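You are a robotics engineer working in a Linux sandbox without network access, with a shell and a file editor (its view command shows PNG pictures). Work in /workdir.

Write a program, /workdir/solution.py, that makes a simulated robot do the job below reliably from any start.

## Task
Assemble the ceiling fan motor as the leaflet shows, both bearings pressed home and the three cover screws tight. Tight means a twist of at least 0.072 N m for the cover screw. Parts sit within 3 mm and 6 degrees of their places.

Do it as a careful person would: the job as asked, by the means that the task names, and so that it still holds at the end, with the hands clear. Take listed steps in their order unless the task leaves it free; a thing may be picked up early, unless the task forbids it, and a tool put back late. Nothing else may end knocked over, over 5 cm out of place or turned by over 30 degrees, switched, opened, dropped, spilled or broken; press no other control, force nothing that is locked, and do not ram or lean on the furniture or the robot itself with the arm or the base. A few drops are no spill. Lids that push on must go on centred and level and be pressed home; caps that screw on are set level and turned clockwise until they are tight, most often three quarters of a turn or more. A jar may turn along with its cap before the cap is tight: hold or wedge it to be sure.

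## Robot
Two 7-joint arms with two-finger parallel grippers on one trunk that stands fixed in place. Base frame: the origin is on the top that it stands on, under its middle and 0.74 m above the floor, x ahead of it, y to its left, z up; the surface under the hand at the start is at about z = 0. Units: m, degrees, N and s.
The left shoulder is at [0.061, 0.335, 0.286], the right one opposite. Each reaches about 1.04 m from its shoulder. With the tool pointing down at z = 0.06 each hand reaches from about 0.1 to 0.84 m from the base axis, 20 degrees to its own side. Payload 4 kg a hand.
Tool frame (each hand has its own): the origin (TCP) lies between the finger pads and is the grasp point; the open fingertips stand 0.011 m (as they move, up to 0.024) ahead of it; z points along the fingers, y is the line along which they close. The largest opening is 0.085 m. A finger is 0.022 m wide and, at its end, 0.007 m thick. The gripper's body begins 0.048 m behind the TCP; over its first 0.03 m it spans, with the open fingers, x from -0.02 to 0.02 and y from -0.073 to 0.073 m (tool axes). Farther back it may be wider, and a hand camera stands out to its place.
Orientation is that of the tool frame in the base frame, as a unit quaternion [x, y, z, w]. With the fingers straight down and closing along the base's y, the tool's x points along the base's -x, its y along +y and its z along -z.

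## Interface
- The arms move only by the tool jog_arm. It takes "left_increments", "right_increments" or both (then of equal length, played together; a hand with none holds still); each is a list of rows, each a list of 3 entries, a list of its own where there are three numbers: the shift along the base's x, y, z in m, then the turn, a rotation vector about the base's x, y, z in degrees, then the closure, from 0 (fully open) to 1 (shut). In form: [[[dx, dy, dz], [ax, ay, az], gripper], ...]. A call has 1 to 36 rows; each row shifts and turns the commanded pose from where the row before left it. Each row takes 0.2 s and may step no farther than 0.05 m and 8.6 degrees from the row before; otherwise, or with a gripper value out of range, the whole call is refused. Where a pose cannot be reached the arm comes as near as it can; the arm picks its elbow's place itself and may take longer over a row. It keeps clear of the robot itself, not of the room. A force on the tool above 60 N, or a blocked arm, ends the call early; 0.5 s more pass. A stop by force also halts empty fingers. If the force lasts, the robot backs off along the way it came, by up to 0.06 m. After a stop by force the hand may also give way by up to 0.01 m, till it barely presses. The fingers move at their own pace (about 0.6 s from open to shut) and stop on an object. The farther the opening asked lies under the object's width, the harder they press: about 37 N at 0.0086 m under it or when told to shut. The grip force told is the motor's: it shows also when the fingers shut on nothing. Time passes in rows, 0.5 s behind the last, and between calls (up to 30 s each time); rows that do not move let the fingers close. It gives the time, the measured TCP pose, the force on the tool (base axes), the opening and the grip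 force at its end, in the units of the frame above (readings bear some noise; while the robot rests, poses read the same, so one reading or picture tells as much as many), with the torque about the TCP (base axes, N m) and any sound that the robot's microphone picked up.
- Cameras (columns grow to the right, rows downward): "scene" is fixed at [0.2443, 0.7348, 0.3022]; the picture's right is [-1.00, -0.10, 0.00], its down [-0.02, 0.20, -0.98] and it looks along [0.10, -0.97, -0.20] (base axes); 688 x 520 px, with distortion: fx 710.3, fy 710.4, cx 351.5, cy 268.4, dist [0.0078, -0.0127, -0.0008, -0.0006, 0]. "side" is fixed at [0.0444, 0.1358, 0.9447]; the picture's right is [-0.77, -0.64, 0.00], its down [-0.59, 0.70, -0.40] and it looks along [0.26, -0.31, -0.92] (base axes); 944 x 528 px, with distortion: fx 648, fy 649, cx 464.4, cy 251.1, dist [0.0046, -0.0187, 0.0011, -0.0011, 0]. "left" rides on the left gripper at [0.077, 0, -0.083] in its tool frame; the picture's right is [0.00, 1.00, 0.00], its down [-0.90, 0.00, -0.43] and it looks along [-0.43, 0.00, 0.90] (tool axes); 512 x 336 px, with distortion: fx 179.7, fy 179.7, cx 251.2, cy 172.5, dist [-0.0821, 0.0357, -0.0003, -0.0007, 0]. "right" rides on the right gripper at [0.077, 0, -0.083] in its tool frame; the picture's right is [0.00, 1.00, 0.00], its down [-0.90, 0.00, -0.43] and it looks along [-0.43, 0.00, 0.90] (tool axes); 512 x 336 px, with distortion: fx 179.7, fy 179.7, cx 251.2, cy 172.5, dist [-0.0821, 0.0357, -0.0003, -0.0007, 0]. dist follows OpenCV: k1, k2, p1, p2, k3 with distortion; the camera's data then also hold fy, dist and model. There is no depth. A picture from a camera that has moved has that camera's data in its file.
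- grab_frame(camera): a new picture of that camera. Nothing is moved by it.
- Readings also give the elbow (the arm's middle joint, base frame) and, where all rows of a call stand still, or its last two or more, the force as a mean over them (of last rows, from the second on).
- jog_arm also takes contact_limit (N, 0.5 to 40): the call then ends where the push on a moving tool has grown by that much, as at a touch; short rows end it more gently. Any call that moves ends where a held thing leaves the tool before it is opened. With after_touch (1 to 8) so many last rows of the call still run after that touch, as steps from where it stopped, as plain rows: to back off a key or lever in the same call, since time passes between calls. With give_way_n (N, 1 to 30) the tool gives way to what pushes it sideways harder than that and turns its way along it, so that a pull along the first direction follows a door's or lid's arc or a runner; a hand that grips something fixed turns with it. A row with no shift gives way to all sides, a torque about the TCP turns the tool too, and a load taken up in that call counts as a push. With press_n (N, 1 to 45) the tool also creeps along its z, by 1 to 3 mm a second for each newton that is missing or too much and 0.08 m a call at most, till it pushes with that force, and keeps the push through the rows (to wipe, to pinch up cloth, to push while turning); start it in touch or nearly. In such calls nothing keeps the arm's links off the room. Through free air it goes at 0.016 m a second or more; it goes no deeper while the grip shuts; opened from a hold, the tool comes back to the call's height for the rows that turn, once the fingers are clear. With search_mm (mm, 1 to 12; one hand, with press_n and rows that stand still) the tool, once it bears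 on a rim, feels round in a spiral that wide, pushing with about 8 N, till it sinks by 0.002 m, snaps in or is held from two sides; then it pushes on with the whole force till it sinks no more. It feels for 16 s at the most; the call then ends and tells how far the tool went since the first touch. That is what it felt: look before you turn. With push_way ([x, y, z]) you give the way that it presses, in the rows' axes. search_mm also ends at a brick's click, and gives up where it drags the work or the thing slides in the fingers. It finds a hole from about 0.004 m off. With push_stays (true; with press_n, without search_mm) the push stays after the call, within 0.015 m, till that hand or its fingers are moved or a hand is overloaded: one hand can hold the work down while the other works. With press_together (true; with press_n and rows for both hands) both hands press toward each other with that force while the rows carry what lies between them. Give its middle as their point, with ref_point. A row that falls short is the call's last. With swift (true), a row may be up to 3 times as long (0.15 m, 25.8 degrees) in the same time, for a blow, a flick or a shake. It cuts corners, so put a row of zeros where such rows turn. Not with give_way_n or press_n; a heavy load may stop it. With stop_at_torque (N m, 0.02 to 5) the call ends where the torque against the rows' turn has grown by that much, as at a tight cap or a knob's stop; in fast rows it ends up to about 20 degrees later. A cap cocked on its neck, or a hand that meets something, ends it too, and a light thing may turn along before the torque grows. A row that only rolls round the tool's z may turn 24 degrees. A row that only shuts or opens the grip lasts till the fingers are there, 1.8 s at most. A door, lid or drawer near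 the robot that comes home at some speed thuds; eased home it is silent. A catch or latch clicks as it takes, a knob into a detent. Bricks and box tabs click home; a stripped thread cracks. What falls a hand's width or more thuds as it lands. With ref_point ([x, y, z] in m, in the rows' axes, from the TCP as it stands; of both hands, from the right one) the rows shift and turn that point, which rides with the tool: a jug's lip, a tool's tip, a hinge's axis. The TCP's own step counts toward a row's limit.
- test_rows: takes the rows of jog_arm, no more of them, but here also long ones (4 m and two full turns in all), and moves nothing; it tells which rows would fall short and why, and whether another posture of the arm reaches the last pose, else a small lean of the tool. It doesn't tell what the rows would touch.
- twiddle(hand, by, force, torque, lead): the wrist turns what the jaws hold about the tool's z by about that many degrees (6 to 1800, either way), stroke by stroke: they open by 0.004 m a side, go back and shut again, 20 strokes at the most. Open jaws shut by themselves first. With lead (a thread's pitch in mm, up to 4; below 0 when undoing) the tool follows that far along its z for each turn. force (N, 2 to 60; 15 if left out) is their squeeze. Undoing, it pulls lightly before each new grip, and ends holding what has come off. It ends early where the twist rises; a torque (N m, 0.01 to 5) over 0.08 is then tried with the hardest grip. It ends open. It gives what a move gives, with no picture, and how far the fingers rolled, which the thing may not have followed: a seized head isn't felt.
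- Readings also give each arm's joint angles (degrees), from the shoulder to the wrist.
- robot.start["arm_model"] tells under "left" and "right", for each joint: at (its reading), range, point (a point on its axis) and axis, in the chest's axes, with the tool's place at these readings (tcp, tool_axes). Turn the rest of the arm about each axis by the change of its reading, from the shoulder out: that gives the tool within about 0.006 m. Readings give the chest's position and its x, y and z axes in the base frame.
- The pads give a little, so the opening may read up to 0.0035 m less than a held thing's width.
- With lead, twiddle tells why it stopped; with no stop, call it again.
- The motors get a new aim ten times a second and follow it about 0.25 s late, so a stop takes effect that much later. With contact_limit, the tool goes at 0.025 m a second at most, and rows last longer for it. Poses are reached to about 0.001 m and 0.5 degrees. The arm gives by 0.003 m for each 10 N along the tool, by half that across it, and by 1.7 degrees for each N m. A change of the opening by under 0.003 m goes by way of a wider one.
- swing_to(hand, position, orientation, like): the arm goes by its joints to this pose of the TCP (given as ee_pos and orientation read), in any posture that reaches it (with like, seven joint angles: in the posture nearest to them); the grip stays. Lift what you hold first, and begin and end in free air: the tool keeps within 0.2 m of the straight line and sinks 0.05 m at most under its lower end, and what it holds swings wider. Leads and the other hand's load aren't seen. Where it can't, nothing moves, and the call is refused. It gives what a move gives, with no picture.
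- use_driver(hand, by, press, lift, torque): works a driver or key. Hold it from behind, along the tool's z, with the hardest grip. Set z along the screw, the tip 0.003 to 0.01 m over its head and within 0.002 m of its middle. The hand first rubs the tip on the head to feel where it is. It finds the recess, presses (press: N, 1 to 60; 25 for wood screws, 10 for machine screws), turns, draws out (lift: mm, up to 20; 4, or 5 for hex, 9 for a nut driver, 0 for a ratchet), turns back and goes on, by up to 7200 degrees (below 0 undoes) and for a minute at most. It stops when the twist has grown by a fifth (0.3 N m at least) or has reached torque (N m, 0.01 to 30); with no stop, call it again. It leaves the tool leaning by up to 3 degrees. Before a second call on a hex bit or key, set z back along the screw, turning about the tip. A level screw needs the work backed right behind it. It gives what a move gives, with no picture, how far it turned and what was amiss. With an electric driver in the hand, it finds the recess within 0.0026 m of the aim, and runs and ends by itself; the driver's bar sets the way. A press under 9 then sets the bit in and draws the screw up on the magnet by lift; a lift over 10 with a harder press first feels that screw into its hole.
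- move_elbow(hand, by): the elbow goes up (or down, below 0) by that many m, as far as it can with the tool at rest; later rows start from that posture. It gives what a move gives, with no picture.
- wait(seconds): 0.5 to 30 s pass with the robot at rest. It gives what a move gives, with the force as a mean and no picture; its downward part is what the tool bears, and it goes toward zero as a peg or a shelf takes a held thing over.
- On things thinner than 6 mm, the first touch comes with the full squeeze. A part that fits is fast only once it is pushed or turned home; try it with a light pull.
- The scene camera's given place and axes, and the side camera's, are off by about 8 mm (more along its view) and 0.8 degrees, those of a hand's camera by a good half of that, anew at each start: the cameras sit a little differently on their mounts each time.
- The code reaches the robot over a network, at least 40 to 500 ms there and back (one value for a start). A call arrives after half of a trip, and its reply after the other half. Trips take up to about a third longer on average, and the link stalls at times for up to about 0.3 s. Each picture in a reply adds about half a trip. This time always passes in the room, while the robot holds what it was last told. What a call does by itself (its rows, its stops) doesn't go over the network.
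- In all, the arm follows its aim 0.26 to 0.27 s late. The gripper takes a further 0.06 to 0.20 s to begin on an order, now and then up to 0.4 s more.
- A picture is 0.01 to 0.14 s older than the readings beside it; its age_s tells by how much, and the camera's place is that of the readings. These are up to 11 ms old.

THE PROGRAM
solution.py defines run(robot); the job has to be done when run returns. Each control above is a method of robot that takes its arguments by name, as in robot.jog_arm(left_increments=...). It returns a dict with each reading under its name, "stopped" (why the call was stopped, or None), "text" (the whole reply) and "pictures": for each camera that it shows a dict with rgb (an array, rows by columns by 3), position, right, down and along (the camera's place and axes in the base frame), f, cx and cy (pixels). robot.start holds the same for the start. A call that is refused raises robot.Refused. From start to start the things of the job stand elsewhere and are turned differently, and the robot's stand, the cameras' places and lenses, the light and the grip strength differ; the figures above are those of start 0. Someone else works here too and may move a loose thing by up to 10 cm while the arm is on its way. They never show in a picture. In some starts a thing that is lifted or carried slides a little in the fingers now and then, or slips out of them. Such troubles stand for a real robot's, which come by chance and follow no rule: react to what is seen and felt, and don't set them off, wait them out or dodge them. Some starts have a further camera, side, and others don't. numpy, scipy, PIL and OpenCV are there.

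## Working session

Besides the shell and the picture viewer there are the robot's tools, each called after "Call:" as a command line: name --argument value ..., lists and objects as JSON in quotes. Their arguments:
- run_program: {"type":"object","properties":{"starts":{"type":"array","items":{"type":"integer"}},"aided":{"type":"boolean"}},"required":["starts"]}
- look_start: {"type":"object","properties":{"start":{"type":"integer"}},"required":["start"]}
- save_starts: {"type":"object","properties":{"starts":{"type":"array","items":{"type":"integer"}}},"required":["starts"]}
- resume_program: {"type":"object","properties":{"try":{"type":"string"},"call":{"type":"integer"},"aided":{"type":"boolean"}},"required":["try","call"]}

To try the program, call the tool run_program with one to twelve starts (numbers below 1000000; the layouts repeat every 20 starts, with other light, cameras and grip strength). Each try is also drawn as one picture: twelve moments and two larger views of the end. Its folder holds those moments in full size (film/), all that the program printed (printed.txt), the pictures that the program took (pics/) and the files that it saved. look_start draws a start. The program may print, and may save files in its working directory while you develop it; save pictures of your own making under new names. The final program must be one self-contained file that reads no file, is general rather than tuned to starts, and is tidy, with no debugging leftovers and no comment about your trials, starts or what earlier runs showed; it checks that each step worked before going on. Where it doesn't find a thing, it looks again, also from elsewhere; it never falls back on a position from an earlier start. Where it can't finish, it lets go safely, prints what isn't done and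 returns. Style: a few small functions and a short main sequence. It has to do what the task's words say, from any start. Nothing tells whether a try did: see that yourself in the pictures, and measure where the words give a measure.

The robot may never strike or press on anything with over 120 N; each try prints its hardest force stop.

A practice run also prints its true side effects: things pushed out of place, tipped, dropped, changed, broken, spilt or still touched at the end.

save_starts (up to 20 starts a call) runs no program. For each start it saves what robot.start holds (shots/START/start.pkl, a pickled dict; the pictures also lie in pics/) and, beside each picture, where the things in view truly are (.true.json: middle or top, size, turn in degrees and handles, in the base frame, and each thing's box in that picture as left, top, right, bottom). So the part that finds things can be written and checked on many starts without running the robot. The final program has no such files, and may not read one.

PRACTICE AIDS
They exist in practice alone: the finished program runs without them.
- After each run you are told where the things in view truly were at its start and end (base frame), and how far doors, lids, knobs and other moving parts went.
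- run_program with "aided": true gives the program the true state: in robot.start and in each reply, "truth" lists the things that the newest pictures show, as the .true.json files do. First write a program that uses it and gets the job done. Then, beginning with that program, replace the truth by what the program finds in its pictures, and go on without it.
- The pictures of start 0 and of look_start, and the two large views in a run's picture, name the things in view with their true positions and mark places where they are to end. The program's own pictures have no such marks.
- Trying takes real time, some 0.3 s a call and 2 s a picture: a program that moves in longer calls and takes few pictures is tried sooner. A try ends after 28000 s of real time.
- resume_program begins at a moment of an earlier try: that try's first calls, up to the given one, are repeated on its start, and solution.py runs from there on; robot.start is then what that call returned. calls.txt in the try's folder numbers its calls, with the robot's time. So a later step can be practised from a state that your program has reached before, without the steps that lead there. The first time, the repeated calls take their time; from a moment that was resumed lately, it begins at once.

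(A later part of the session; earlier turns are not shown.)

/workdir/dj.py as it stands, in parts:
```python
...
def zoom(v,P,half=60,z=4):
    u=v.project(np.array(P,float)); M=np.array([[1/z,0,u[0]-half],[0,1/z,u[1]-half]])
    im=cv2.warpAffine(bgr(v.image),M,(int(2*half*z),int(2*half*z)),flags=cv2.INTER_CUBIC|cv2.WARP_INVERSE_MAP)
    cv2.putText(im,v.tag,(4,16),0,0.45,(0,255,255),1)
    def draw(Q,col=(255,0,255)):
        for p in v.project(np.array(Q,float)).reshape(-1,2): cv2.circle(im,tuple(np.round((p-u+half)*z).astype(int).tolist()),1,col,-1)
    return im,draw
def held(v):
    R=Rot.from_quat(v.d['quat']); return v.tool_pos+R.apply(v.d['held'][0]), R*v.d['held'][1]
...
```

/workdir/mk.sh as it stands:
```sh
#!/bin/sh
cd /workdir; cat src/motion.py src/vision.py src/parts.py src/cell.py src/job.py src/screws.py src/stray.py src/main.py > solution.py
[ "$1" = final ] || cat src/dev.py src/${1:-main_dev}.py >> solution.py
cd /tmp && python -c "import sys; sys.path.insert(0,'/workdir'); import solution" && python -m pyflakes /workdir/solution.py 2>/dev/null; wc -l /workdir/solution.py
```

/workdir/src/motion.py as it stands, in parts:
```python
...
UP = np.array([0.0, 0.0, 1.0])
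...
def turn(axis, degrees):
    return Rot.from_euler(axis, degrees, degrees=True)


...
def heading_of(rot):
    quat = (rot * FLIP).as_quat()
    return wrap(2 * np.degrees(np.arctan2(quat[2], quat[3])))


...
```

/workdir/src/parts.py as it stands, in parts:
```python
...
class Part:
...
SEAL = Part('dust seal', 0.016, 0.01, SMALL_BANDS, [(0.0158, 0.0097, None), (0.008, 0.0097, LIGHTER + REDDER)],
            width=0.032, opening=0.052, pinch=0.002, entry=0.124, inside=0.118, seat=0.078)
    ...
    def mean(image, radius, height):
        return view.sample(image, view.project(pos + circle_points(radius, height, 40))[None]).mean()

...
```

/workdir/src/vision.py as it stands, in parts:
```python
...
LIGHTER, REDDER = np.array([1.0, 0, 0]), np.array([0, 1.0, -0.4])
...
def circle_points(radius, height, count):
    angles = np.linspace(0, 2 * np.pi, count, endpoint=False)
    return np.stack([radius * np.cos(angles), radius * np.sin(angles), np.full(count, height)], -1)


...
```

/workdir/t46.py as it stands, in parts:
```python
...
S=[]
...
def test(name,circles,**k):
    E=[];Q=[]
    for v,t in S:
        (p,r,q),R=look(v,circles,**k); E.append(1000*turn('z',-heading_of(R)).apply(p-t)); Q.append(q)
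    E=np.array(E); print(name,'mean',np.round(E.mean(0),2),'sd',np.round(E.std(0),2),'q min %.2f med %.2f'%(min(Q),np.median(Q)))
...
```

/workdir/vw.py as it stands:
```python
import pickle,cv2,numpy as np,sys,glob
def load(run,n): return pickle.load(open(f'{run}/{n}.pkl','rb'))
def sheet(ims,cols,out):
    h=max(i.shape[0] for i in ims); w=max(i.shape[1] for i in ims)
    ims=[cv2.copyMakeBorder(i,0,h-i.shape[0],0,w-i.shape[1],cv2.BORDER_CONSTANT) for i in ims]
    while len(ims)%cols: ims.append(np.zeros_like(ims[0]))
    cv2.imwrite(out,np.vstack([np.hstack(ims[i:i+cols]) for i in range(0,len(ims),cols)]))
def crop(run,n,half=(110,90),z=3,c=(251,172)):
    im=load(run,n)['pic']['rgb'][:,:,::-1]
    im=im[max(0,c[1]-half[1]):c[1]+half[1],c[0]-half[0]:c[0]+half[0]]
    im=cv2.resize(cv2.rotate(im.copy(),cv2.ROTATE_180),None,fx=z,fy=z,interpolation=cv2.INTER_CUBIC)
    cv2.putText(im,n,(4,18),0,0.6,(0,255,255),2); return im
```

```bash
cd /workdir && cat src/dev.py src/main_dev.py src/main_x.py; cat lg.sh st.sh rs.sh; cat t46.py; cat t48.py; cat dj.py; ls runs | tail -50
```

```text
import pickle, time, sys, functools, traceback
TRUTH = {}; LOG = open('log.txt', 'w', buffering=1); COUNT = [0]; CELL = [None]
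np.set_printoptions(precision=4, suppress=True, linewidth=200)
def log(*a):
    print('%6.1f' % (CELL[0].reading['t'] if CELL[0] else 0), *a, file=LOG)
def say(*a):
    print(*a); log('>>>', *a)
def callers(n=3):
    out = []; f = sys._getframe(2)
    while f and len(out) < n:
        if not f.f_code.co_name.startswith(('<', '_', 'spy')): out.append(f.f_code.co_name)
        f = f.f_back
    return out
def note(r):
    ts = r.get('truth') or []
    if any(t['name'] == 'cover screw' for t in ts):
        for k in [k for k in TRUTH if k.startswith('cover screw')]: del TRUTH[k]
    for i, t in enumerate(ts): TRUTH[t['name'] + (str(i) if t['name'] == 'cover screw' else '')] = t
KEY = {'small black bearing': 'black bear', 'rotor ring': 'rotor', 'stator': 'wound', 'large red bearing': 'red bear', 'upper cover': 'upper', 'dust seal': 'seal', 'lower cover': 'lower', 'screw': 'cover screw', 'screwdriver': 'screwdr'}
def true(name):
    return [t for k, t in TRUTH.items() if KEY.get(name, name) in k and 'leaflet' not in k]
def versus(part, pos, rot):
    ts = true(part.name)
    if not ts: return ''
    mid = pos + rot.apply(UP) * part.height / 2
    t = min(ts, key=lambda t: np.linalg.norm(mid - t['centre']))
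    return 'err %s tilt %.1f/%s' % (np.round(1000 * (mid - t['centre']), 1), tilt_of(rot), t['tilt'])
class Spy:
    def __init__(self, robot): self._r = robot; self.calls = 0
    def __getattr__(self, name):
        f = getattr(self._r, name)
        if name in ('start', 'Refused'): return f
        def spy(**k):
            r = f(**k); self.calls += 1; c = CELL[0]
            if name != 'test_rows': note(r)
            if name in ('wait', 'grab_frame') and r.get('heard'): log('#%d' % self.calls, name, "[0, 0, 0] {'heard': '%s'}" % r['heard'])
            if name == 'grab_frame':
                COUNT[0] += 1; tag = 'p%03d_%s' % (COUNT[0], '_'.join(n for n in callers(5) if n not in ('look', 'look_at'))[:40])
                pickle.dump({'pic': r['pictures'][k['camera']], 'pos': c.pos, 'quat': c.rot.as_quat(), 'width': c.width, 'all': dict(TRUTH), 'mount': c.mount.copy(), 'held': c.held, 'centre': c.centre, 'kit': c.kit}, open(tag + '.pkl', 'wb'))
                log('#%d' % self.calls, tag)
            elif name not in ('test_rows', 'wait') and (r.get('stopped') or r.get('heard') or set(k) & {'press_n', 'by'}):
                log('#%d' % self.calls, '/'.join(callers(4)[1:]), ' '.join('%s=%s' % (a[:6], b) for a, b in k.items() if 'incr' not in a and a not in ('push_way', 'hand')), r['right_ee_pos'], 'F', r['right_contact_force'], 'T', r['right_ft_torque'], 'w', r['right_grip_width'], (r.get('stopped') or '').split(';')[0].replace('the force on the tool changed by as much as was asked', 'touch').replace(' (right hand)', '').replace('stopped in ', '')[:170],
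                    {a: b for a, b in r.items() if not a.startswith(('left', 'right', 'chest', 'stopped')) and a not in ('t', 'text', 'pictures', 'truth')})
            return r
        return spy
def traced(owner, name, show):
    f = owner[name] if isinstance(owner, dict) else getattr(owner, name)
    def spy(*a, **k):
        try: r = f(*a, **k)
        except Trouble as e:
            log(name, 'TROUBLE', e, 'w', CELL[0].width)
            raise
        log(name, show(r, *a, **k)); return r
    if isinstance(owner, dict): owner[name] = spy
    else: setattr(owner, name, spy)
G = globals()
traced(G, 'fit_circles', lambda r, v, c, p, *a, **k: '%s shift %s tilt %.1f q %.2f' % (callers(1), np.round(1000 * (r[0] - p), 1), tilt_of(r[1]), r[2]))
traced(G, 'find', lambda r, c, part: '%s %s %s' % (part.name, r[0], versus(part, *r)))
traced(G, 'look_in_hand', lambda r, c, part: '%s held %s %s w %.4f %s' % (part.name, np.round(1000 * c.held[0], 1), np.round(c.held[1].apply(UP), 3), c.width, versus(part, c.foot, c.rot * c.held[1])))
traced(G, 'pick', lambda r, c, part, *a, **k: '%s hand roll %d tilt %d' % (part.name, wrap(heading_of(c.rot) - c.azimuth(c.pos)), tilt_of(c.rot)))
traced(G, 'insert', lambda r, c, part, t, u: part.name)
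traced(G, 'press', lambda r, *a, **k: 'excess %.4f' % r)
traced(G, 'view_motor', lambda r, c, *a, **k: '%s %s yaws %s' % (c.centre, versus(LOWER, c.centre, LEVEL), [t['yaw'] for t in true('lower') + true('upper')]))
traced(G, 'view_shaft', lambda r, c: 'shaft off %s holes %.1f true %s' % (np.round(1000 * (r - at_height(c.centre, SHAFT_TOP)), 1), c.holes, [t['yaw'] for t in true('lower')]))
traced(G, 'hole_angle', lambda r, *a: '%.2f off %.2f' % (r, wrap(r - (CELL[0].holes or 0), 120)))
traced(G, 'calibrate', lambda r, c: '%s mount %s %s' % (versus(LOWER, c.centre, LEVEL), np.round(1000 * c.mount[:3], 1), np.round(np.degrees(c.mount[3:]), 2)))
traced(Cell, 'aim', lambda r, c, p: 'miss %s' % np.round(1000 * (c.foot - p), 1))
_sink = Cell.sink
def sink(c, *a, **k):
    r = _sink(c, *a, **k)
    if c.held: log('   sunk: foot', c.foot, 'F', c.reading['right_contact_force'], 'T', c.reading['right_ft_torque'])
    return r
Cell.sink = sink
traced(G, 'find_screw', lambda r, c, v, s: '%s %s' % (r, versus(SCREW, r, LEVEL)))
traced(G, 'pinch_screw', lambda r, c, *a: 'held %s w %.4f' % (np.round(1000 * c.held[0], 1), c.width))
def nearest_screw(p):
    return [(t['centre'], t['tilt']) for t in sorted(true('screw'), key=lambda t: distance(t['centre'], p))[:1]]
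traced(G, 'check_screw', lambda r, c, n: '%s %s' % (versus(SCREW, hole_at(c, n, SCREW.seat), LEVEL), nearest_screw(hole_at(c, n, 0))))
traced(G, 'spot_near', lambda r, v, k, m, *a: '%s %.3f %s' % (callers(1), r[0], np.round(1000 * (r[1] - m)[:2], 1)))
def kit_xy(c, p):
    d = np.subtract(p, c.centre)
    return [int(1000 * d @ toward(c.kit)), int(1000 * d @ toward(c.kit + 90)), int(1000 * p[2])]
def screws(c): return [(kit_xy(c, t['centre']), t['tilt']) for t in true('screw')]
def in_hand(c):
    if not c.robot.start.get('truth'): return ''
    note(c.robot.grab_frame(camera='right'))
    return [(np.round(1000 * c.rot.inv().apply(t['centre'] - c.pos - c.bias), 1), t['tilt']) for t in sorted(true('screw'), key=lambda t: np.linalg.norm(t['centre'] - c.pos))[:1]]
traced(G, 'find_stray', lambda r, c: '%s %s' % (kit_xy(c, r), screws(c)))
traced(G, 'grab', lambda r, c, o: 'w %.4f roll %d tilt %d %s' % (c.width, wrap(heading_of(c.rot) - c.azimuth(c.pos)), tilt_of(c.rot), in_hand(c)))
traced(G, 'lay_down', lambda r, c, s, h: 'heading %d tilt %d' % (heading_of(h), tilt_of(h)))
traced(G, 'fit_lying', lambda r, v, s: 'off %s heading %s true %s' % (np.round(1000 * (r[0] - s)[:2], 1), r[1], [(np.round(1000 * (np.array(p) - r[0] - 0.0059 * (r[1] is not None) * toward(r[1] or 0)), 1), t) for p, t in nearest_screw(r[0])]))
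traced(G, 'square_up', lambda r, c, s: '%s' % np.round(c.reading['right_joint angles']))
traced(G, 'recover_screw', lambda r, c, n: 'done')
traced(G, 'fit_holder', lambda r, *a: '%s' % r)
traced(G, 'take_driver', lambda r, c: 'held %s w %.4f' % (np.round(1000 * c.held[0], 1), c.width))
traced(G, 'feel_tip', lambda r, c: 'held %s w %.4f true mid %s' % (np.round(1000 * c.held[0], 1), c.width, [np.round(1000 * c.rot.inv().apply(t['centre'] - c.pos - c.bias), 1) for t in true('screwdriver')]))
def peek(c):
    if not c.robot.start.get('truth'): return ''
    note(c.robot._r.grab_frame(camera='right')); c.robot.calls += 1
    d = true('screwdriver'); sc = sorted(true('screw'), key=lambda t: distance(t['centre'], c.foot))[:1]
    return 'mid %s screw %s' % (d and np.round(1000 * c.rot.inv().apply(d[0]['centre'] - c.pos - c.bias), 1), [(np.round(1000 * (t['centre'] - at_height(c.foot, 0))).tolist(), t['yaw'], t['tilt']) for t in sc])
traced(G, 'stroke', lambda r, c, p: 'z %s off %s rose %d tip %s j7 %d %s' % (np.round([1000 * f[2] for f, _ in r[0]], 1), np.round(1000 * (np.mean([f for f, _ in r[0]], 0) - p)[:2], 1), bool(r[1]), np.round(1000 * c.held[0], 1), c.reading['right_joint angles'][6], peek(c)))
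traced(G, 'snug', lambda r, c: '%s T %s %s' % (r, c.reading['right_ft_torque'], peek(c)))
traced(G, 'find_recess', lambda r, c, n: '%s holes %.1f %s' % (r, c.holes, [(np.round(1000 * (r - p)[:2], 1), t) for p, t in nearest_screw(r)]))
traced(G, 'touch', lambda r, c, l: '%.1f' % (1000 * r))
traced(G, 'close_on', lambda r, c, part, goal, *a: '%s miss %s w %.4f grip %s' % (part.name, np.round(1000 * (c.foot - goal), 1), c.width, c.reading['right_grip_force']))
traced(G, 'set_down', lambda r, c, part: part.name)
_init = Cell.__init__
def init(c, robot):
    _init(c, robot); CELL[0] = c
Cell.__init__ = init
_work, T0 = work, time.time()
def work(cell, step, part):
    name = [s[0] for s in STEPS if s[1] is step][0]
    def logged(cell):
        try: step(cell)
        except Trouble as e:
            log('TROUBLE in', name, ':', e); print('[%s]' % name, end=' '); raise
    ok = _work(cell, logged, part)
    log('=====', name, ok, cell.sound, 'call', cell.robot.calls, 'real', round(time.time() - T0))
    state = {k: v for k, v in vars(cell).items() if k not in ('robot', 'reading', 'idle_arm', 'before')}
    for k in ('guesses', 'obstacles'): state[k] = {getattr(a, 'name', a): b for a, b in state[k].items()}
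    pickle.dump(state, open('state%02d.pk' % [s[0] for s in STEPS].index(name), 'wb'))
    return ok

def restore(robot, path):
    cell = Cell.__new__(Cell); CELL[0] = cell
    cell.robot, cell.reading = robot, robot.start
    state = pickle.load(open(path, 'rb'))
    parts = {p.name: p for p in (LOWER, BLACK, RING, STATOR, RED, UPPER, SEAL, SCREW, DRIVER)}
    for k in ('guesses', 'obstacles'): state[k] = {parts.get(a, a): b for a, b in state[k].items()}
    cell.looks = 8; vars(cell).update(state)
    return cell
def show(c, tag, pic=True):
    r = c.reading
    if pic: note(c.robot._r.grab_frame(camera='right'))
    d = true('screwdriver'); sc = sorted(true('screw'), key=lambda t: distance(t['centre'], c.foot))[:1]
    say('%5.1f %s foot' % (r['t'], tag), np.round(1000 * (c.foot - [*c.aimed[:2], 0]), 1), 'j7', r['right_joint angles'][6], 'F', r['right_contact_force'], 'T', r['right_ft_torque'],
        'mid', d and np.round(1000 * c.rot.inv().apply(d[0]['centre'] - c.pos - c.bias), 1), [(t['centre'][2], t['yaw'], t['tilt']) for t in sc], (r['stopped'] or '')[:60], r.get('heard') or '')


_run = run
def run(robot):
    try: _run(Spy(robot))
    except Exception: say(traceback.format_exc()[-600:])
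    say('t', CELL[0].reading['t'], 'real', round(time.time() - T0))


def run(robot):
    cell = restore(Spy(robot), '/workdir/runs/033_start72/state01.pk')
    def tell(tag):
        cell.look(); say(tag, cell.sound, [(t['centre'], t['tilt'], t['foot_top_z']) for t in true('small black bearing')])
    cell.move(at_height(cell.pos, 0.12)); tell('before')
    view_motor(cell, LOWER.circles)
    for force in (10, 25, 40, 40):
        say(force, press(cell, at_height(cell.centre, 0.018), 0.016, force, 0.03)); cell.move(at_height(cell.pos, 0.1)); tell('after')
#!/bin/bash
# lg.sh run start from to [n]
grep -v "^ *[0-9.]* aim\|TROUBLE in\|text: t\|fit_circles \['\(view_motor\|screws_near\|stator_pose\|measure\)" runs/$1_start$2/log.txt | sed -n "/$3/,/$4/p" | sed 's/_logged.*//; s/ {}$//; s/move\/sink\/sink contac=/sink /' | cut -c1-${6:-190} | head -${5:-60}
#!/bin/bash
# st.sh run start [range] : driver phase summary; plain strokes are shown as dots
sed -n '/===== set screw 3/,$p' runs/$1_start$2/log.txt | grep -E "^ *[0-9.]+ (find_recess|stroke|snug|touch|feel_tip|TROUBLE|=====|insert|set_down)" | sed 's/stroke z //; s/screw \[(\[/s /; s/\.0,/,/g; s/\.0\]/]/g; s/)\]$//; s/  */ /g; s/rose 0 //; s/True call.*//; s/ j7 [-0-9]*//' | cut -c1-150 | awk -v all="$4" '{ if (all=="" && $0 ~ /^ ?[0-9.]+ \[[0-9.]+ [0-9.]+ [0-9.]+ [0-9.]+ ?\] off/ && prev) {printf "%s ", $5; d=1} else { if (d) print ""; d=0; print; }; prev = ($0 ~ /^ ?[0-9.]+ \[[0-9.]+ [0-9.]+ [0-9.]+ [0-9.]+ ?\] off/) }' | sed -n "${3:-1,60}p"
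#!/bin/bash
# rs.sh run start [range]: rescue summary
sed -n '/DROP/,$p' runs/$1_start$2/log.txt | grep -E "^ *[0-9.]+ (DROP|find_stray|grab|lay_down|fit_lying|recover_screw|check_screw|spot_near|close_on TR|>>>|set_down|   sunk|#[0-9]+ .*(thud|left the tool|blocked|grab/|swing))" | grep -v "grab_frame" | sed 's/array//g; s/  */ /g; s/ T \[[^]]*\]//; s/sunk: foot \[[^ ]* *[^ ]* *[^ ]* \([0-9.]*\) *\] F.*/~\1/' | awk '{ if ($2 ~ /^~/) {printf "%s ", $2} else print }' | cut -c1-200 | sed -n "${3:-1,60}p"
from dj import *
S=[]
for f in files('03[23]_start*','look_in_hand'):
    if 'fit_se' not in f: continue
    v=V(f); t=T(v,'dust seal')[0]
    if t['tilt']>3: continue
    S.append((v,np.array(t['centre'])-UP*0.005))
print(len(S))
def look(v,circles,sx=0.0015,sz=0.0007):
    R=Rot.from_quat(v.d['quat']); x,y,z=R.as_matrix().T; p,rot=held(v); lever=p-(v.tool_pos+z*0.021)
    play=[np.r_[w*s,0,0,0] for w,s in ((x,sx),(y,0.0004),(z,sz))]+[np.r_[np.cross(w,lever),w]*np.radians(s) for w,s in ((y,0.7),(x,0.5))]
    return fit_circles([v],circles,p,rot,play,(4,3,2,1.5)),R
def test(name,circles,**k):
    E=[];Q=[]
    for v,t in S:
        (p,r,q),R=look(v,circles,**k); E.append(1000*turn('z',-heading_of(R)).apply(p-t)); Q.append(q)
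    E=np.array(E); print(name,'mean',np.round(E.mean(0),2),'sd',np.round(E.std(0),2),'q min %.2f med %.2f'%(min(Q),np.median(Q)))
if __name__=='__main__':
    test('now',SEAL.circles)
    for ro,ho,ri,hi in ((0.0155,0.0097,0.008,0.0097),(0.0158,0.0097,0.0083,0.0097),(0.0158,0.0097,0.0077,0.0097),(0.0158,0.009,0.008,0.009),(0.016,0.009,0.0077,0.009),(0.0155,0.009,0.008,0.009)):
        test((ro,ho,ri,hi),[(ro,ho,None),(ri,hi,LIGHTER+REDDER)])
    for c in SEAL.circles: test('only %s'%c[0],[c])
    test('with foot',SEAL.circles+[(0.0158,0.0003,None)])
from dj import *
import re
for d in sorted(glob.glob('runs/03[23]_*')):
    L=[l for l in open(d+'/log.txt') if ' aim ' not in l]
    i=[k for k,l in enumerate(L) if re.search(r'\d insert dust seal',l)][0]
    j=max(k for k in range(i) if 'look_in_hand dust seal held' in L[k])
    n=int(re.search(r' p(\d\d\d)_',L[j-2])[1]); v=V((d[5:],n)); H=turn('z',-heading_of(Rot.from_quat(v.d['quat'])))
    c=v.d['centre']; S=[np.array(re.search(r'foot \[(.*?)\]',l)[1].split(),float) for l in L[j:i] if 'sunk' in l]
    st=T(v,'stator')[0]; up=T(v,'upper cover')[0]
    err=np.array(re.search(r'err \[(.*?)\]',L[j])[1].split(),float)
    print(d[5:],len(S),'first',np.round(1000*H.apply(S[0]-c)[:2],1),'end',np.round(1000*H.apply(S[-1]-c)[:2],1),'z0 %.1f'%(1000*S[0][2]),'in-hand err',np.round(H.apply(err),1),'centre err',np.round(1000*H.apply(c-st['centre'])[:2],1),'tilt',st['tilt'],'lean %d'%tilt_of(Rot.from_quat(v.d['quat'])))
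import sys,glob,pickle,os,time
for f in ('motion','vision','parts'): exec(open('/workdir/src/%s.py'%f).read())
from vw import sheet
np.set_printoptions(precision=4,suppress=True,linewidth=170)
KEY = {'small black bearing': 'black bear', 'rotor ring': 'rotor', 'stator': 'wound', 'large red bearing': 'red bear', 'upper cover': 'upper', 'dust seal': 'seal', 'lower cover': 'lower', 'screw': 'cover screw', 'screwdriver': 'screwdr'}
def files(run,pat): return sorted(glob.glob('/workdir/runs/%s/p*%s*.pkl'%(run,pat)))
def V(f,m=None):
    if isinstance(f,tuple): f=glob.glob('/workdir/runs/%s/p%03d_*.pkl'%f)[0]
    d=pickle.load(open(f,'rb')); v=View(d['pic'],d['pos'][2],d['width'],d['mount'] if m is None else m); v.d=d; v.tag=f.split('/')[-2][-6:]+' '+os.path.basename(f)[:16]; return v
def T(v,name): return [t for k,t in v.d['all'].items() if KEY.get(name,name) in k and 'leaflet' not in k]
def bgr(a): return np.clip(a,0,255).astype(np.uint8)[...,::-1].copy()
def full(v):
    im=bgr(v.image); cv2.putText(im,v.tag,(4,16),0,0.5,(0,255,255),1); return im
def zoom(v,P,half=60,z=4):
    u=v.project(np.array(P,float)); M=np.array([[1/z,0,u[0]-half],[0,1/z,u[1]-half]])
    im=cv2.warpAffine(bgr(v.image),M,(int(2*half*z),int(2*half*z)),flags=cv2.INTER_CUBIC|cv2.WARP_INVERSE_MAP)
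    cv2.putText(im,v.tag,(4,16),0,0.45,(0,255,255),1)
    def draw(Q,col=(255,0,255)):
        for p in v.project(np.array(Q,float)).reshape(-1,2): cv2.circle(im,tuple(np.round((p-u+half)*z).astype(int).tolist()),1,col,-1)
    return im,draw
def held(v):
    R=Rot.from_quat(v.d['quat']); return v.tool_pos+R.apply(v.d['held'][0]), R*v.d['held'][1]
if __name__=='__main__':
    sheet([full(V((a.split(':')[0],int(n)))) for a in sys.argv[2:] for n in a.split(':')[1].split(',')],int(sys.argv[1]),'/workdir/v/a.png')
027_start14
027_start2
027_start26
027_start3
027_start31
027_start35
027_start5
027_start7
027_start8
028_start0
029_start0
029_start7
030_start0
030_start3
030_start7
031_start0
031_start12
031_start18
031_start2
031_start26
031_start3
031_start31
031_start35
031_start7
031_start8
032_start2
032_start26
032_start3
032_start31
032_start44
032_start45
032_start47
032_start50
032_start53
032_start54
032_start57
032_start59
033_start60
033_start61
033_start62
033_start63
033_start64
033_start65
033_start66
033_start68
033_start69
033_start70
033_start71
033_start72
034_start72
```

```bash
cd /workdir && ./mk.sh && python t48.py 2>&1 | tail -30; nproc
```

```text
1541 /workdir/solution.py
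032_start2 1 first [-0.3 -0.7] end [-0.3 -0.7] z0 78.0 in-hand err [-0.8 -0.3  0.1] centre err [-0.8  0.5] tilt 0 lean 29
032_start26 10 first [0.1 0.5] end [-0.6  0.8] z0 121.2 in-hand err [-1.5 -0.1 -1.1] centre err [-0.3  0.3] tilt 0 lean 0
032_start3 1 first [-0.5  0.1] end [-0.5  0.1] z0 77.1 in-hand err [-1.8 -0.  -1.5] centre err [-0.8 -0.8] tilt 0 lean 0
032_start31 6 first [0.2 0.5] end [-0.7  1.7] z0 122.3 in-hand err [-2.8 -0.  -0.5] centre err [-1.  -0.5] tilt 0 lean 15
032_start44 1 first [0.2 0.1] end [0.2 0.1] z0 77.7 in-hand err [-0.1  0.4 -0.2] centre err [-0.4  0.3] tilt 0 lean 30
032_start45 1 first [ 0.3 -0.4] end [ 0.3 -0.4] z0 78.4 in-hand err [-0.2 -0.4  0.5] centre err [-0.5  0.9] tilt 0 lean 0
032_start47 5 first [0.7 0.5] end [-1.4  0.2] z0 123.0 in-hand err [-1.8  0.1 -0.5] centre err [-0.6 -0.6] tilt 0 lean 30
032_start50 1 first [-0.1 -0.8] end [-0.1 -0.8] z0 78.1 in-hand err [ 0.4 -0.6  0.1] centre err [ 0.8 -0.4] tilt 0 lean 7
032_start53 1 first [0.7 0.5] end [0.7 0.5] z0 78.4 in-hand err [ 0.5 -1.2  0.2] centre err [-0.2 -1.3] tilt 0 lean 0
032_start54 5 first [-0.5 -0.6] end [-0.4  0.6] z0 120.7 in-hand err [-2.3 -0.3 -0.9] centre err [-0.8  0.4] tilt 0 lean 0
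032_start57 16 first [0.  0.4] end [-2.  -1.2] z0 121.5 in-hand err [-1.7  0.2 -0.8] centre err [0.7 0.4] tilt 0 lean 0
032_start59 7 first [1.8 0.3] end [-0.4 -0.2] z0 123.0 in-hand err [ 0.7  0.1 -0.6] centre err [0.7 0.4] tilt 0 lean 0
033_start60 2 first [ 0.3 -0.6] end [-0.1 -0.3] z0 121.7 in-hand err [0.8 0.6 0.4] centre err [-0.3  0.6] tilt 0 lean 0
033_start61 7 first [0.3 0. ] end [-0.9 -1. ] z0 121.8 in-hand err [-0.6 -0.2 -0.9] centre err [-0.5  1.1] tilt 0 lean 0
033_start62 1 first [-0.4  0.1] end [-0.4  0.1] z0 77.5 in-hand err [ 0.5 -0.1 -0.3] centre err [ 1.2 -0.6] tilt 0 lean 29
033_start63 5 first [0.4 0.1] end [-1.5  1.2] z0 121.5 in-hand err [-2.1 -0.7 -1.3] centre err [-1.   0.1] tilt 0 lean 0
033_start64 3 first [ 0.4 -0.5] end [ 0.8 -0.5] z0 122.2 in-hand err [ 0.3 -1.6 -0.3] centre err [0.  0.4] tilt 0 lean 30
033_start65 2 first [-0.3  0.1] end [-0.1  0.1] z0 121.4 in-hand err [-0.8 -0.4 -0.7] centre err [ 0.1 -0.6] tilt 0 lean 0
033_start66 5 first [0.4 0. ] end [-1.3  0.9] z0 120.5 in-hand err [-0.2  0.5 -1.9] centre err [ 0.2 -0.2] tilt 0 lean 0
033_start68 6 first [-0.2  0.9] end [-0.8  1.2] z0 121.9 in-hand err [-1.1 -0.3 -0.2] centre err [-0.3  0.4] tilt 0 lean 29
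033_start69 6 first [-0.2 -0.4] end [-1.5 -0.1] z0 122.1 in-hand err [-2.5 -0.  -1. ] centre err [-0.3  0.1] tilt 0 lean 0
033_start70 1 first [ 0.3 -0.8] end [ 0.3 -0.8] z0 77.9 in-hand err [-0.1 -0.9  0.2] centre err [-0.2 -0.4] tilt 0 lean 7
033_start71 6 first [-0.1 -0.2] end [-0.9  0.7] z0 121.6 in-hand err [-2.6 -0.8 -0.9] centre err [-0.7 -0.2] tilt 0 lean 15
033_start72 2 first [ 0.8 -0.2] end [ 0.6 -0.2] z0 121.3 in-hand err [ 0.6 -0.6  0.3] centre err [-1. -0.] tilt 0 lean 7
2
```

```bash
cd /workdir && cat > t49.py <<'E'
from t46 import *
ims=[]
for v,t in S[1::4][:12]:
    im,draw=zoom(v,t+UP*0.005,42,4.5)
    for r,h,c in ((0.016,0.01,(255,0,255)),(0.016,0.0,(0,255,255)),(0.0075,0.01,(0,0,255))): draw(t+circle_points(r,h,30),c)
    ims.append(im)
sheet(ims,4,'/workdir/v/a.png')
E
python t49.py
```

```text
52
```

View /workdir/v/a.png

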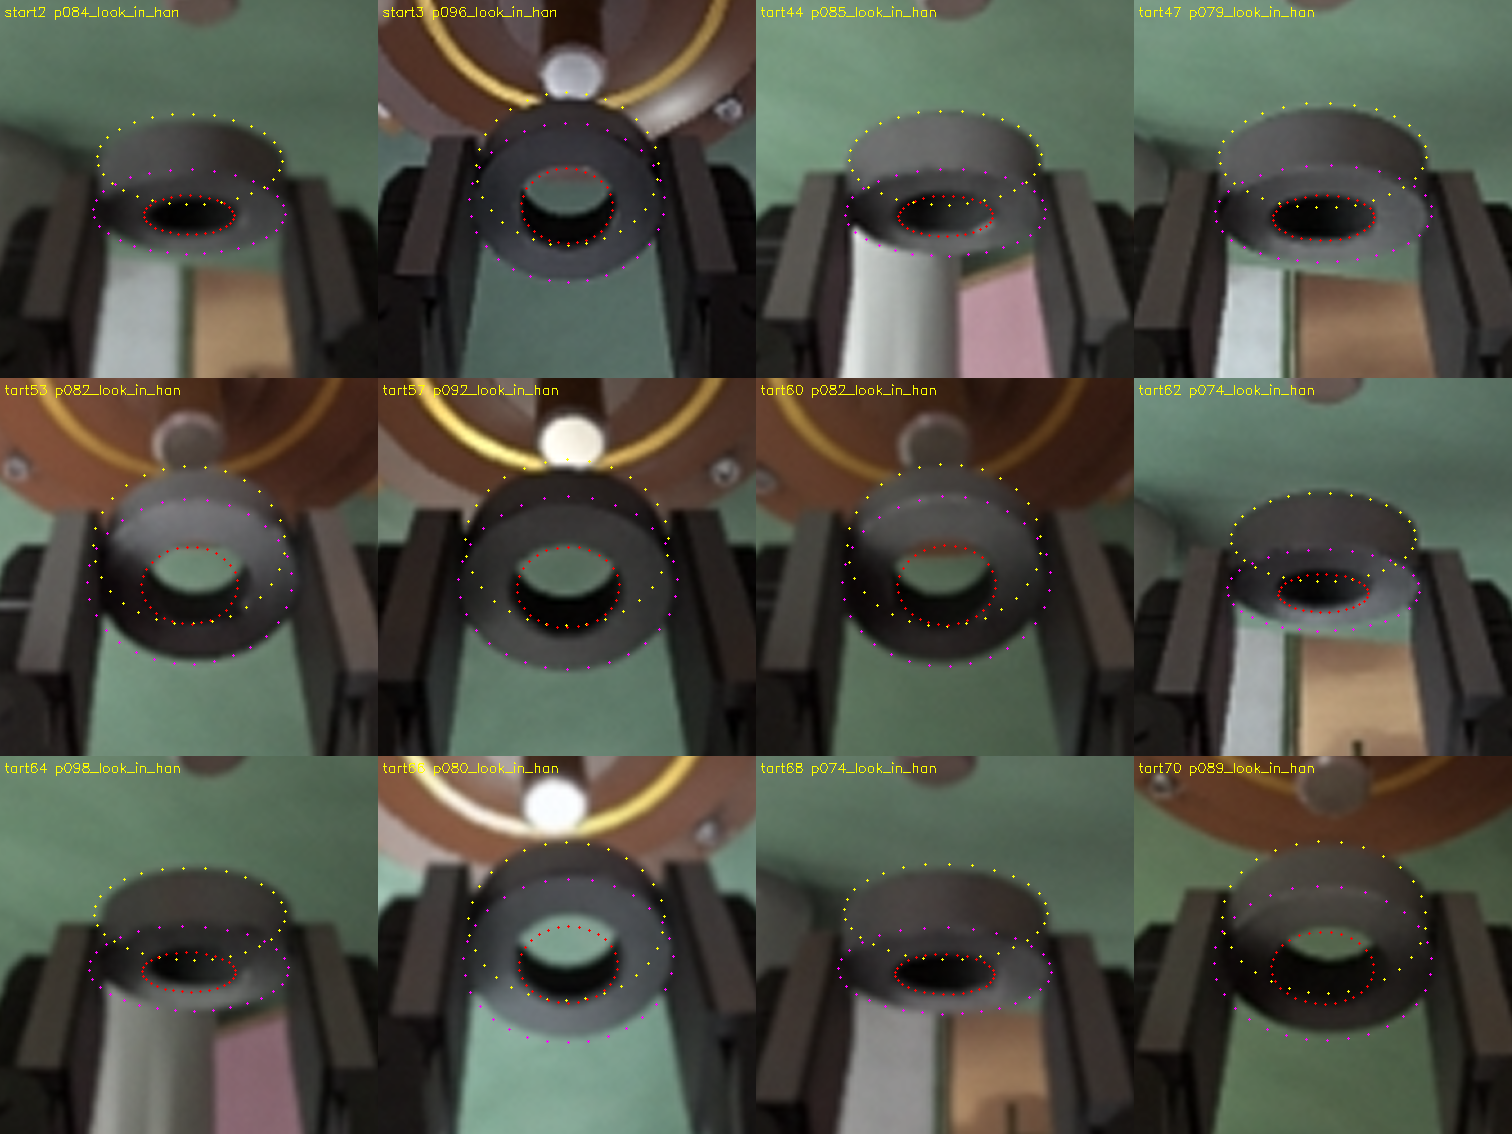

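```bash
cd /workdir && for d in runs/03[23]_*; do echo -n "$d: "; grep -o "'heard': '[a-z, ]*'\|===== [a-z 0-9]*" $d/log.txt | sed "s/'heard': //; s/===== \([a-z]*\) \(the \)\?\([a-z]*\).*/|\3/" | tr '\n' ' ' | sed 's/| *screw//g; s/  */ /g' | cut -c1-220; echo; done
```

```text
runs/032_start2: |parts 'snap' |black |rotor |stator 'snap' |red |upper driver |dust 

runs/032_start26: |parts 'snap' |black |rotor |stator 'snap' |red |upper driver |dust 

runs/032_start3: |parts 'snap' |black |rotor |stator 'snap' |red |upper driver |dust 

runs/032_start31: |parts 'snap' |black |rotor |stator 'snap' 'pop' 'snap' |red |upper driver |dust 

runs/032_start44: |parts 'snap' |black |rotor |stator 'snap' |red 'thud' |upper driver |dust 

runs/032_start45: |parts 'snap' |black |rotor |stator 'snap' |red |upper driver |dust 

runs/032_start47: |parts 'snap' |black |rotor |stator 'snap' |red |upper driver |dust 

runs/032_start50: |parts 'snap' |black |rotor |stator 'snap' |red |upper driver |dust 

runs/032_start53: |parts 'snap' |black |rotor |stator 'snap' |red |upper driver |dust 

runs/032_start54: |parts 'snap' |black |rotor |stator 'snap' |red |upper driver |dust 

runs/032_start57: |parts 'snap' |black |rotor |stator 'snap' |red |upper driver 'pop' 'snap' 'pop' 'snap' |dust 

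runs/032_start59: |parts 'snap' |black |rotor |stator 'snap' |red |upper driver 'pop' 'snap' 'pop' 'snap' |dust 

runs/033_start60: |parts 'snap' |black |rotor |stator 'snap' |red |upper driver |dust 

runs/033_start61: |parts 'snap' |black |rotor |stator 'snap' |red |upper driver |dust 

runs/033_start62: |parts 'snap' |black |rotor |stator 'snap' |red |upper driver |dust 

runs/033_start63: |parts 'snap' |black |rotor |stator 'snap' |red |upper driver |dust 

runs/033_start64: |parts 'snap' |black |rotor |stator 'snap' |red |upper driver |dust 

runs/033_start65: |parts 'snap' |black |rotor |stator 'snap' |red |upper driver |dust 

runs/033_start66: |parts 'snap' |black |rotor |stator 'snap' |red |upper driver 'pop' 'snap' |dust 

runs/033_start68: |parts 'snap' |black |rotor |stator 'snap' |red |upper driver 'pop' 'snap' |dust 

runs/033_start69: |parts 'snap' |black |rotor |stator 'snap' |red |upper driver 'pop' 'snap' |dust 

runs/033_start70: |parts 'snap' |black |rotor |stator 'snap' |red |upper driver |dust 

runs/033_start71: |parts 'snap' |black |rotor |stator 'snap' |red |upper driver |dust 

runs/033_start72: |parts |black |rotor |stator 'snap' |red |upper driver |dust 
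```

```bash
cd /workdir && ./lg.sh 032 57 "look_in_hand dust seal held" "=====" 70 230 | tail -62; cat runs/033_start63/printed.txt | head -20
```

```text
2065.5 look_in_hand dust seal held [-1.4 -0.  26.1] [-0.009 -0.    -1.   ] w 0.0317 err [-1.3 -0.4 -1.5] tilt 0.6/0
2065.5 pick dust seal hand roll 39 tilt 0
2071.1 #1245 p092_look_in_hand_place_fit_seal
2071.1 fit_circles ['look_in_hand'] shift [-0.4  0.1 -0.1] tilt 0.5 q 0.60
2071.1 look_in_hand dust seal held [-1.8 -0.2 26.2] [-0.011 -0.001 -1.   ] w 0.0317 err [-1.7  0.2 -0.8] tilt 0.5/1
2078.8 #1252 sink 3.5 [0.5266, -0.2969, 0.1477] F [-0.2, 0.3, -0.1] T [-0.02, 0.03, -0.02] w 0.0317 row 7: touch
2080.9    sunk: foot [ 0.5247 -0.2962  0.1215] F [-0.2, 0.3, -0.1] T [-0.02, 0.03, -0.02]
2080.9 #1253 sink 10.0 [0.5272, -0.2978, 0.1474] F [-1.2, -0.3, 1.0] T [0.03, 0.01, -0.02] w 0.0317 row 6: touch {'heard': 'pop'}
2082.9    sunk: foot [ 0.5253 -0.2971  0.1212] F [-1.2, -0.3, 1.0] T [0.03, 0.01, -0.02]
2082.9 #1254 move/rise/insert  [0.5272, -0.2977, 0.1498] F [0.9, 0.3, 0.0] T [0.01, 0.01, 0.01] w 0.0317  {'heard': 'snap'}
2084.8 #1256 sink 3.5 [0.5272, -0.2973, 0.1483] F [0.0, 0.1, 0.4] T [-0.02, 0.01, 0.0] w 0.0317 row 4: touch
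2086.3    sunk: foot [ 0.5253 -0.2966  0.1221] F [0.0, 0.1, 0.4] T [-0.02, 0.01, 0.0]
2086.3 #1257 sink 10.0 [0.5272, -0.2972, 0.1479] F [-0.3, -0.7, 0.1] T [-0.01, 0.01, 0.04] w 0.0317 row 6: touch
2088.2    sunk: foot [ 0.5253 -0.2965  0.1217] F [-0.3, -0.7, 0.1] T [-0.01, 0.01, 0.04]
2093.8 #1264 sink 3.5 [0.5262, -0.2966, 0.1469] F [-0.9, -0.3, 0.5] T [0.01, -0.01, 0.01] w 0.0317 row 6: touch
2095.7    sunk: foot [ 0.5243 -0.2959  0.1207] F [-0.9, -0.3, 0.5] T [0.01, -0.01, 0.01]
2095.7 #1265 sink 10.0 [0.5262, -0.2972, 0.1463] F [-1.2, -0.4, -0.4] T [-0.01, 0.0, 0.01] w 0.0317 row 6: touch {'heard': 'pop'}
2097.7    sunk: foot [ 0.5243 -0.2965  0.1201] F [-1.2, -0.4, -0.4] T [-0.01, 0.0, 0.01]
2097.7 #1266 move/rise/insert  [0.5249, -0.2978, 0.1493] F [0.2, 0.3, 0.2] T [-0.02, -0.01, -0.02] w 0.0317  {'heard': 'snap'}
2102.4 #1271 sink 3.5 [0.5278, -0.2985, 0.1484] F [-0.1, 0.5, -0.3] T [0.0, 0.01, -0.02] w 0.0317 row 3: touch
2103.7    sunk: foot [ 0.5259 -0.2978  0.1222] F [-0.1, 0.5, -0.3] T [0.0, 0.01, -0.02]
2103.7 #1272 sink 10.0 [0.5279, -0.2988, 0.1485] F [0.1, 1.3, 1.3] T [0.03, 0.0, 0.0] w 0.0317 row 5: touch
2105.4    sunk: foot [ 0.526  -0.2981  0.1223] F [0.1, 1.3, 1.3] T [0.03, 0.0, 0.0]
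2111.0 #1279 sink 3.5 [0.5277, -0.2962, 0.1481] F [0.1, 0.0, 1.1] T [0.02, 0.0, -0.02] w 0.0317 row 4: touch
2112.4    sunk: foot [ 0.5258 -0.2955  0.1219] F [0.1, 0.0, 1.1] T [0.02, 0.0, -0.02]
2112.4 #1280 sink 10.0 [0.5276, -0.2955, 0.1479] F [-0.2, 0.4, 0.8] T [-0.01, 0.0, 0.04] w 0.0317 row 6: touch
2114.4    sunk: foot [ 0.5257 -0.2948  0.1217] F [-0.2, 0.4, 0.8] T [-0.01, 0.0, 0.04]
2120.2 #1287 sink 3.5 [0.5269, -0.299, 0.1477] F [-0.1, -0.3, -0.4] T [0.0, 0.0, 0.0] w 0.0317 row 4: touch
2121.7    sunk: foot [ 0.525  -0.2983  0.1215] F [-0.1, -0.3, -0.4] T [0.0, 0.0, 0.0]
2121.7 #1288 sink 10.0 [0.5262, -0.2985, 0.1472] F [0.5, 0.3, 0.8] T [0.01, -0.03, -0.01] w 0.0317 row 7: touch
2123.8    sunk: foot [ 0.5244 -0.2978  0.121 ] F [0.5, 0.3, 0.8] T [0.01, -0.03, -0.01]
2129.6 #1295 sink 3.5 [0.528, -0.2958, 0.1481] F [0.4, 0.2, 0.9] T [0.0, 0.0, 0.01] w 0.0317 row 5: touch
2131.3    sunk: foot [ 0.5261 -0.2951  0.1219] F [0.4, 0.2, 0.9] T [0.0, 0.0, 0.01]
2131.3 #1296 sink 10.0 [0.5279, -0.2961, 0.1481] F [0.9, 0.3, 1.3] T [-0.02, 0.02, -0.01] w 0.0317 row 5: touch
2133.0    sunk: foot [ 0.5262 -0.2954  0.1219] F [0.9, 0.3, 1.3] T [-0.02, 0.02, -0.01]
2135.8 #1300 sink 3.5 [0.5248, -0.2984, 0.1465] F [0.3, -0.2, 1.5] T [-0.04, -0.02, -0.01] w 0.0317 row 7: touch
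2137.9    sunk: foot [ 0.5229 -0.2975  0.1203] F [0.3, -0.2, 1.5] T [-0.04, -0.02, -0.01]
2144.6    sunk: foot [ 0.5227 -0.2978  0.0779] F [-3.5, 1.5, 6.6] T [0.08, -0.01, 0.02]
2147.7 insert dust seal
2158.3 #1313 sink 3 [0.5243, -0.2966, 0.112] F [0.3, -0.4, 0.5] T [-0.04, 0.0, -0.01] w 0.0208 row 7: touch
2160.4 #1314 rest/press/press_home press_=10 [0.5244, -0.2967, 0.1119] F [-3.5, -0.3, 10.2] T [0.04, 0.09, -0.01] w 0.0208 
2164.1 press excess -0.0001
2164.1 ===== fit the dust seal True snap call 1315 real 3116
The motor is assembled.
t 1459.9 real 2501
```

```bash
cd /workdir && cat > t50.py <<'E'
from t46 import *
import dj
I=LIGHTER+REDDER
base=SEAL.circles
test('now',base)
for name,c in (('foot',[(0.0158,0.0097,None),(0.008,0.0097,I),(0.0158,0.0003,None)]),
  ('foot 156',[(0.0156,0.0097,None),(0.008,0.0097,I),(0.0156,0.0003,None)]),
  ('foot 156 pol',[(0.0156,0.0097,None),(0.008,0.0097,I),(0.0156,0.0003,-2*REDDER)]),
  ('foot 156 pol2',[(0.0156,0.0097,-2*REDDER+0.3*LIGHTER),(0.008,0.0097,I),(0.0156,0.0003,-2*REDDER+0.3*LIGHTER)]),
  ('foot 156 None',[(0.0156,0.0097,None),(0.008,0.0097,None),(0.0156,0.0003,None)]),
  ('foot 156 h10',[(0.0156,0.01,None),(0.008,0.01,I),(0.0156,0.0003,None)]),
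  ('outer only',[(0.0156,0.0097,None),(0.0156,0.0003,None)]),
  ('outer only158',[(0.0158,0.0097,None),(0.0158,0.0003,None)]),
  ('outer only green',[(0.0158,0.0097,-2*REDDER),(0.0158,0.0003,-2*REDDER)]),
  ):
    test(name,c)
    test(name+' sz',c,sz=0.0003)
E
time python t50.py
```

```text
52
now mean [-0.71 -0.32 -0.55] sd [1.01 0.51 0.7 ] q min 0.37 med 0.60
foot mean [-0.58 -0.32 -0.48] sd [0.74 0.51 0.56] q min 0.36 med 0.54
foot sz mean [-0.58 -0.32 -0.48] sd [0.89 0.52 0.75] q min 0.34 med 0.54
foot 156 mean [-0.28 -0.31 -0.15] sd [0.79 0.51 0.58] q min 0.36 med 0.52
foot 156 sz mean [-0.52 -0.3  -0.39] sd [0.95 0.52 0.78] q min 0.29 med 0.51
foot 156 pol mean [-0.44 -0.32 -0.25] sd [0.85 0.51 0.66] q min 0.29 med 0.46
foot 156 pol sz mean [-0.61 -0.32 -0.42] sd [0.97 0.52 0.79] q min 0.28 med 0.45
foot 156 pol2 mean [-0.33 -0.32 -0.24] sd [0.87 0.52 0.71] q min 0.20 med 0.41
foot 156 pol2 sz mean [-0.51 -0.32 -0.42] sd [0.97 0.53 0.79] q min 0.20 med 0.41
foot 156 None mean [-0.26 -0.32 -0.16] sd [0.76 0.51 0.58] q min 0.36 med 0.56
foot 156 None sz mean [-0.49 -0.31 -0.4 ] sd [0.89 0.52 0.77] q min 0.32 med 0.56
foot 156 h10 mean [-0.33 -0.32 -0.4 ] sd [0.76 0.51 0.57] q min 0.35 med 0.54
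foot 156 h10 sz mean [-0.39 -0.32 -0.48] sd [0.92 0.52 0.76] q min 0.32 med 0.53
outer only mean [-0.23 -0.33 -0.1 ] sd [0.75 0.5  0.65] q min 0.26 med 0.54
outer only sz mean [-0.5  -0.31 -0.38] sd [0.86 0.51 0.8 ] q min 0.25 med 0.52
outer only158 mean [-0.57 -0.34 -0.45] sd [0.75 0.52 0.6 ] q min 0.31 med 0.55
outer only158 sz mean [-0.57 -0.33 -0.47] sd [0.84 0.52 0.78] q min 0.30 med 0.54
outer only green mean [-0.61 -0.32 -0.52] sd [0.87 0.52 0.71] q min 0.15 med 0.29
outer only green sz mean [-0.52 -0.32 -0.48] sd [0.85 0.52 0.81] q min 0.06 med 0.29
real	0m58.751s
user	0m58.262s
sys	0m0.632s
```

```bash
cd /workdir && cat > t50.py <<'E'
from t46 import *
I=LIGHTER+REDDER
E=np.array([1000*turn('z',-heading_of(Rot.from_quat(v.d['quat']))).apply(held(v)[0]-t) for v,t in S])
print('prior first look',E[0::2].mean(0),E[0::2].std(0))
for name,c in (('foot 156',[(0.0156,0.0097,None),(0.008,0.0097,I),(0.0156,0.0003,None)]),
  ('foot 157 None',[(0.0157,0.0097,None),(0.008,0.0097,None),(0.0157,0.0003,None)]),
  ('foot 156 None',[(0.0156,0.0097,None),(0.008,0.0097,None),(0.0156,0.0003,None)]),
  ('foot 156 None 78',[(0.0156,0.0097,None),(0.0078,0.0097,None),(0.0156,0.0003,None)]),
  ('foot 156 None 82',[(0.0156,0.0097,None),(0.0082,0.0097,None),(0.0156,0.0003,None)]),
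  ):
    test(name,c)
    test(name+' sz',c,sx=0.002,sz=0.0015)
E
time python t50.py
```

```text
52
prior first look [ 0.2022 -0.1948 -0.4687] [0.4691 0.6495 0.3448]
foot 156 mean [-0.28 -0.31 -0.15] sd [0.79 0.51 0.58] q min 0.36 med 0.52
foot 156 sz mean [-0.01 -0.31  0.12] sd [0.73 0.51 0.49] q min 0.36 med 0.54
foot 157 None mean [-0.4  -0.32 -0.31] sd [0.73 0.51 0.56] q min 0.36 med 0.56
foot 157 None sz mean [-0.3  -0.32 -0.21] sd [0.68 0.51 0.47] q min 0.35 med 0.57
foot 156 None mean [-0.26 -0.32 -0.16] sd [0.76 0.51 0.58] q min 0.36 med 0.56
foot 156 None sz mean [ 0.02 -0.32  0.13] sd [0.67 0.51 0.48] q min 0.36 med 0.57
foot 156 None 78 mean [-0.2  -0.32 -0.08] sd [0.75 0.51 0.56] q min 0.34 med 0.54
foot 156 None 78 sz mean [ 0.1  -0.32  0.23] sd [0.66 0.52 0.48] q min 0.35 med 0.55
foot 156 None 82 mean [-0.27 -0.33 -0.16] sd [0.74 0.51 0.62] q min 0.37 med 0.54
foot 156 None 82 sz mean [ 0.01 -0.33  0.12] sd [0.67 0.51 0.5 ] q min 0.38 med 0.54
real	0m35.057s
user	0m34.623s
sys	0m0.620s
```

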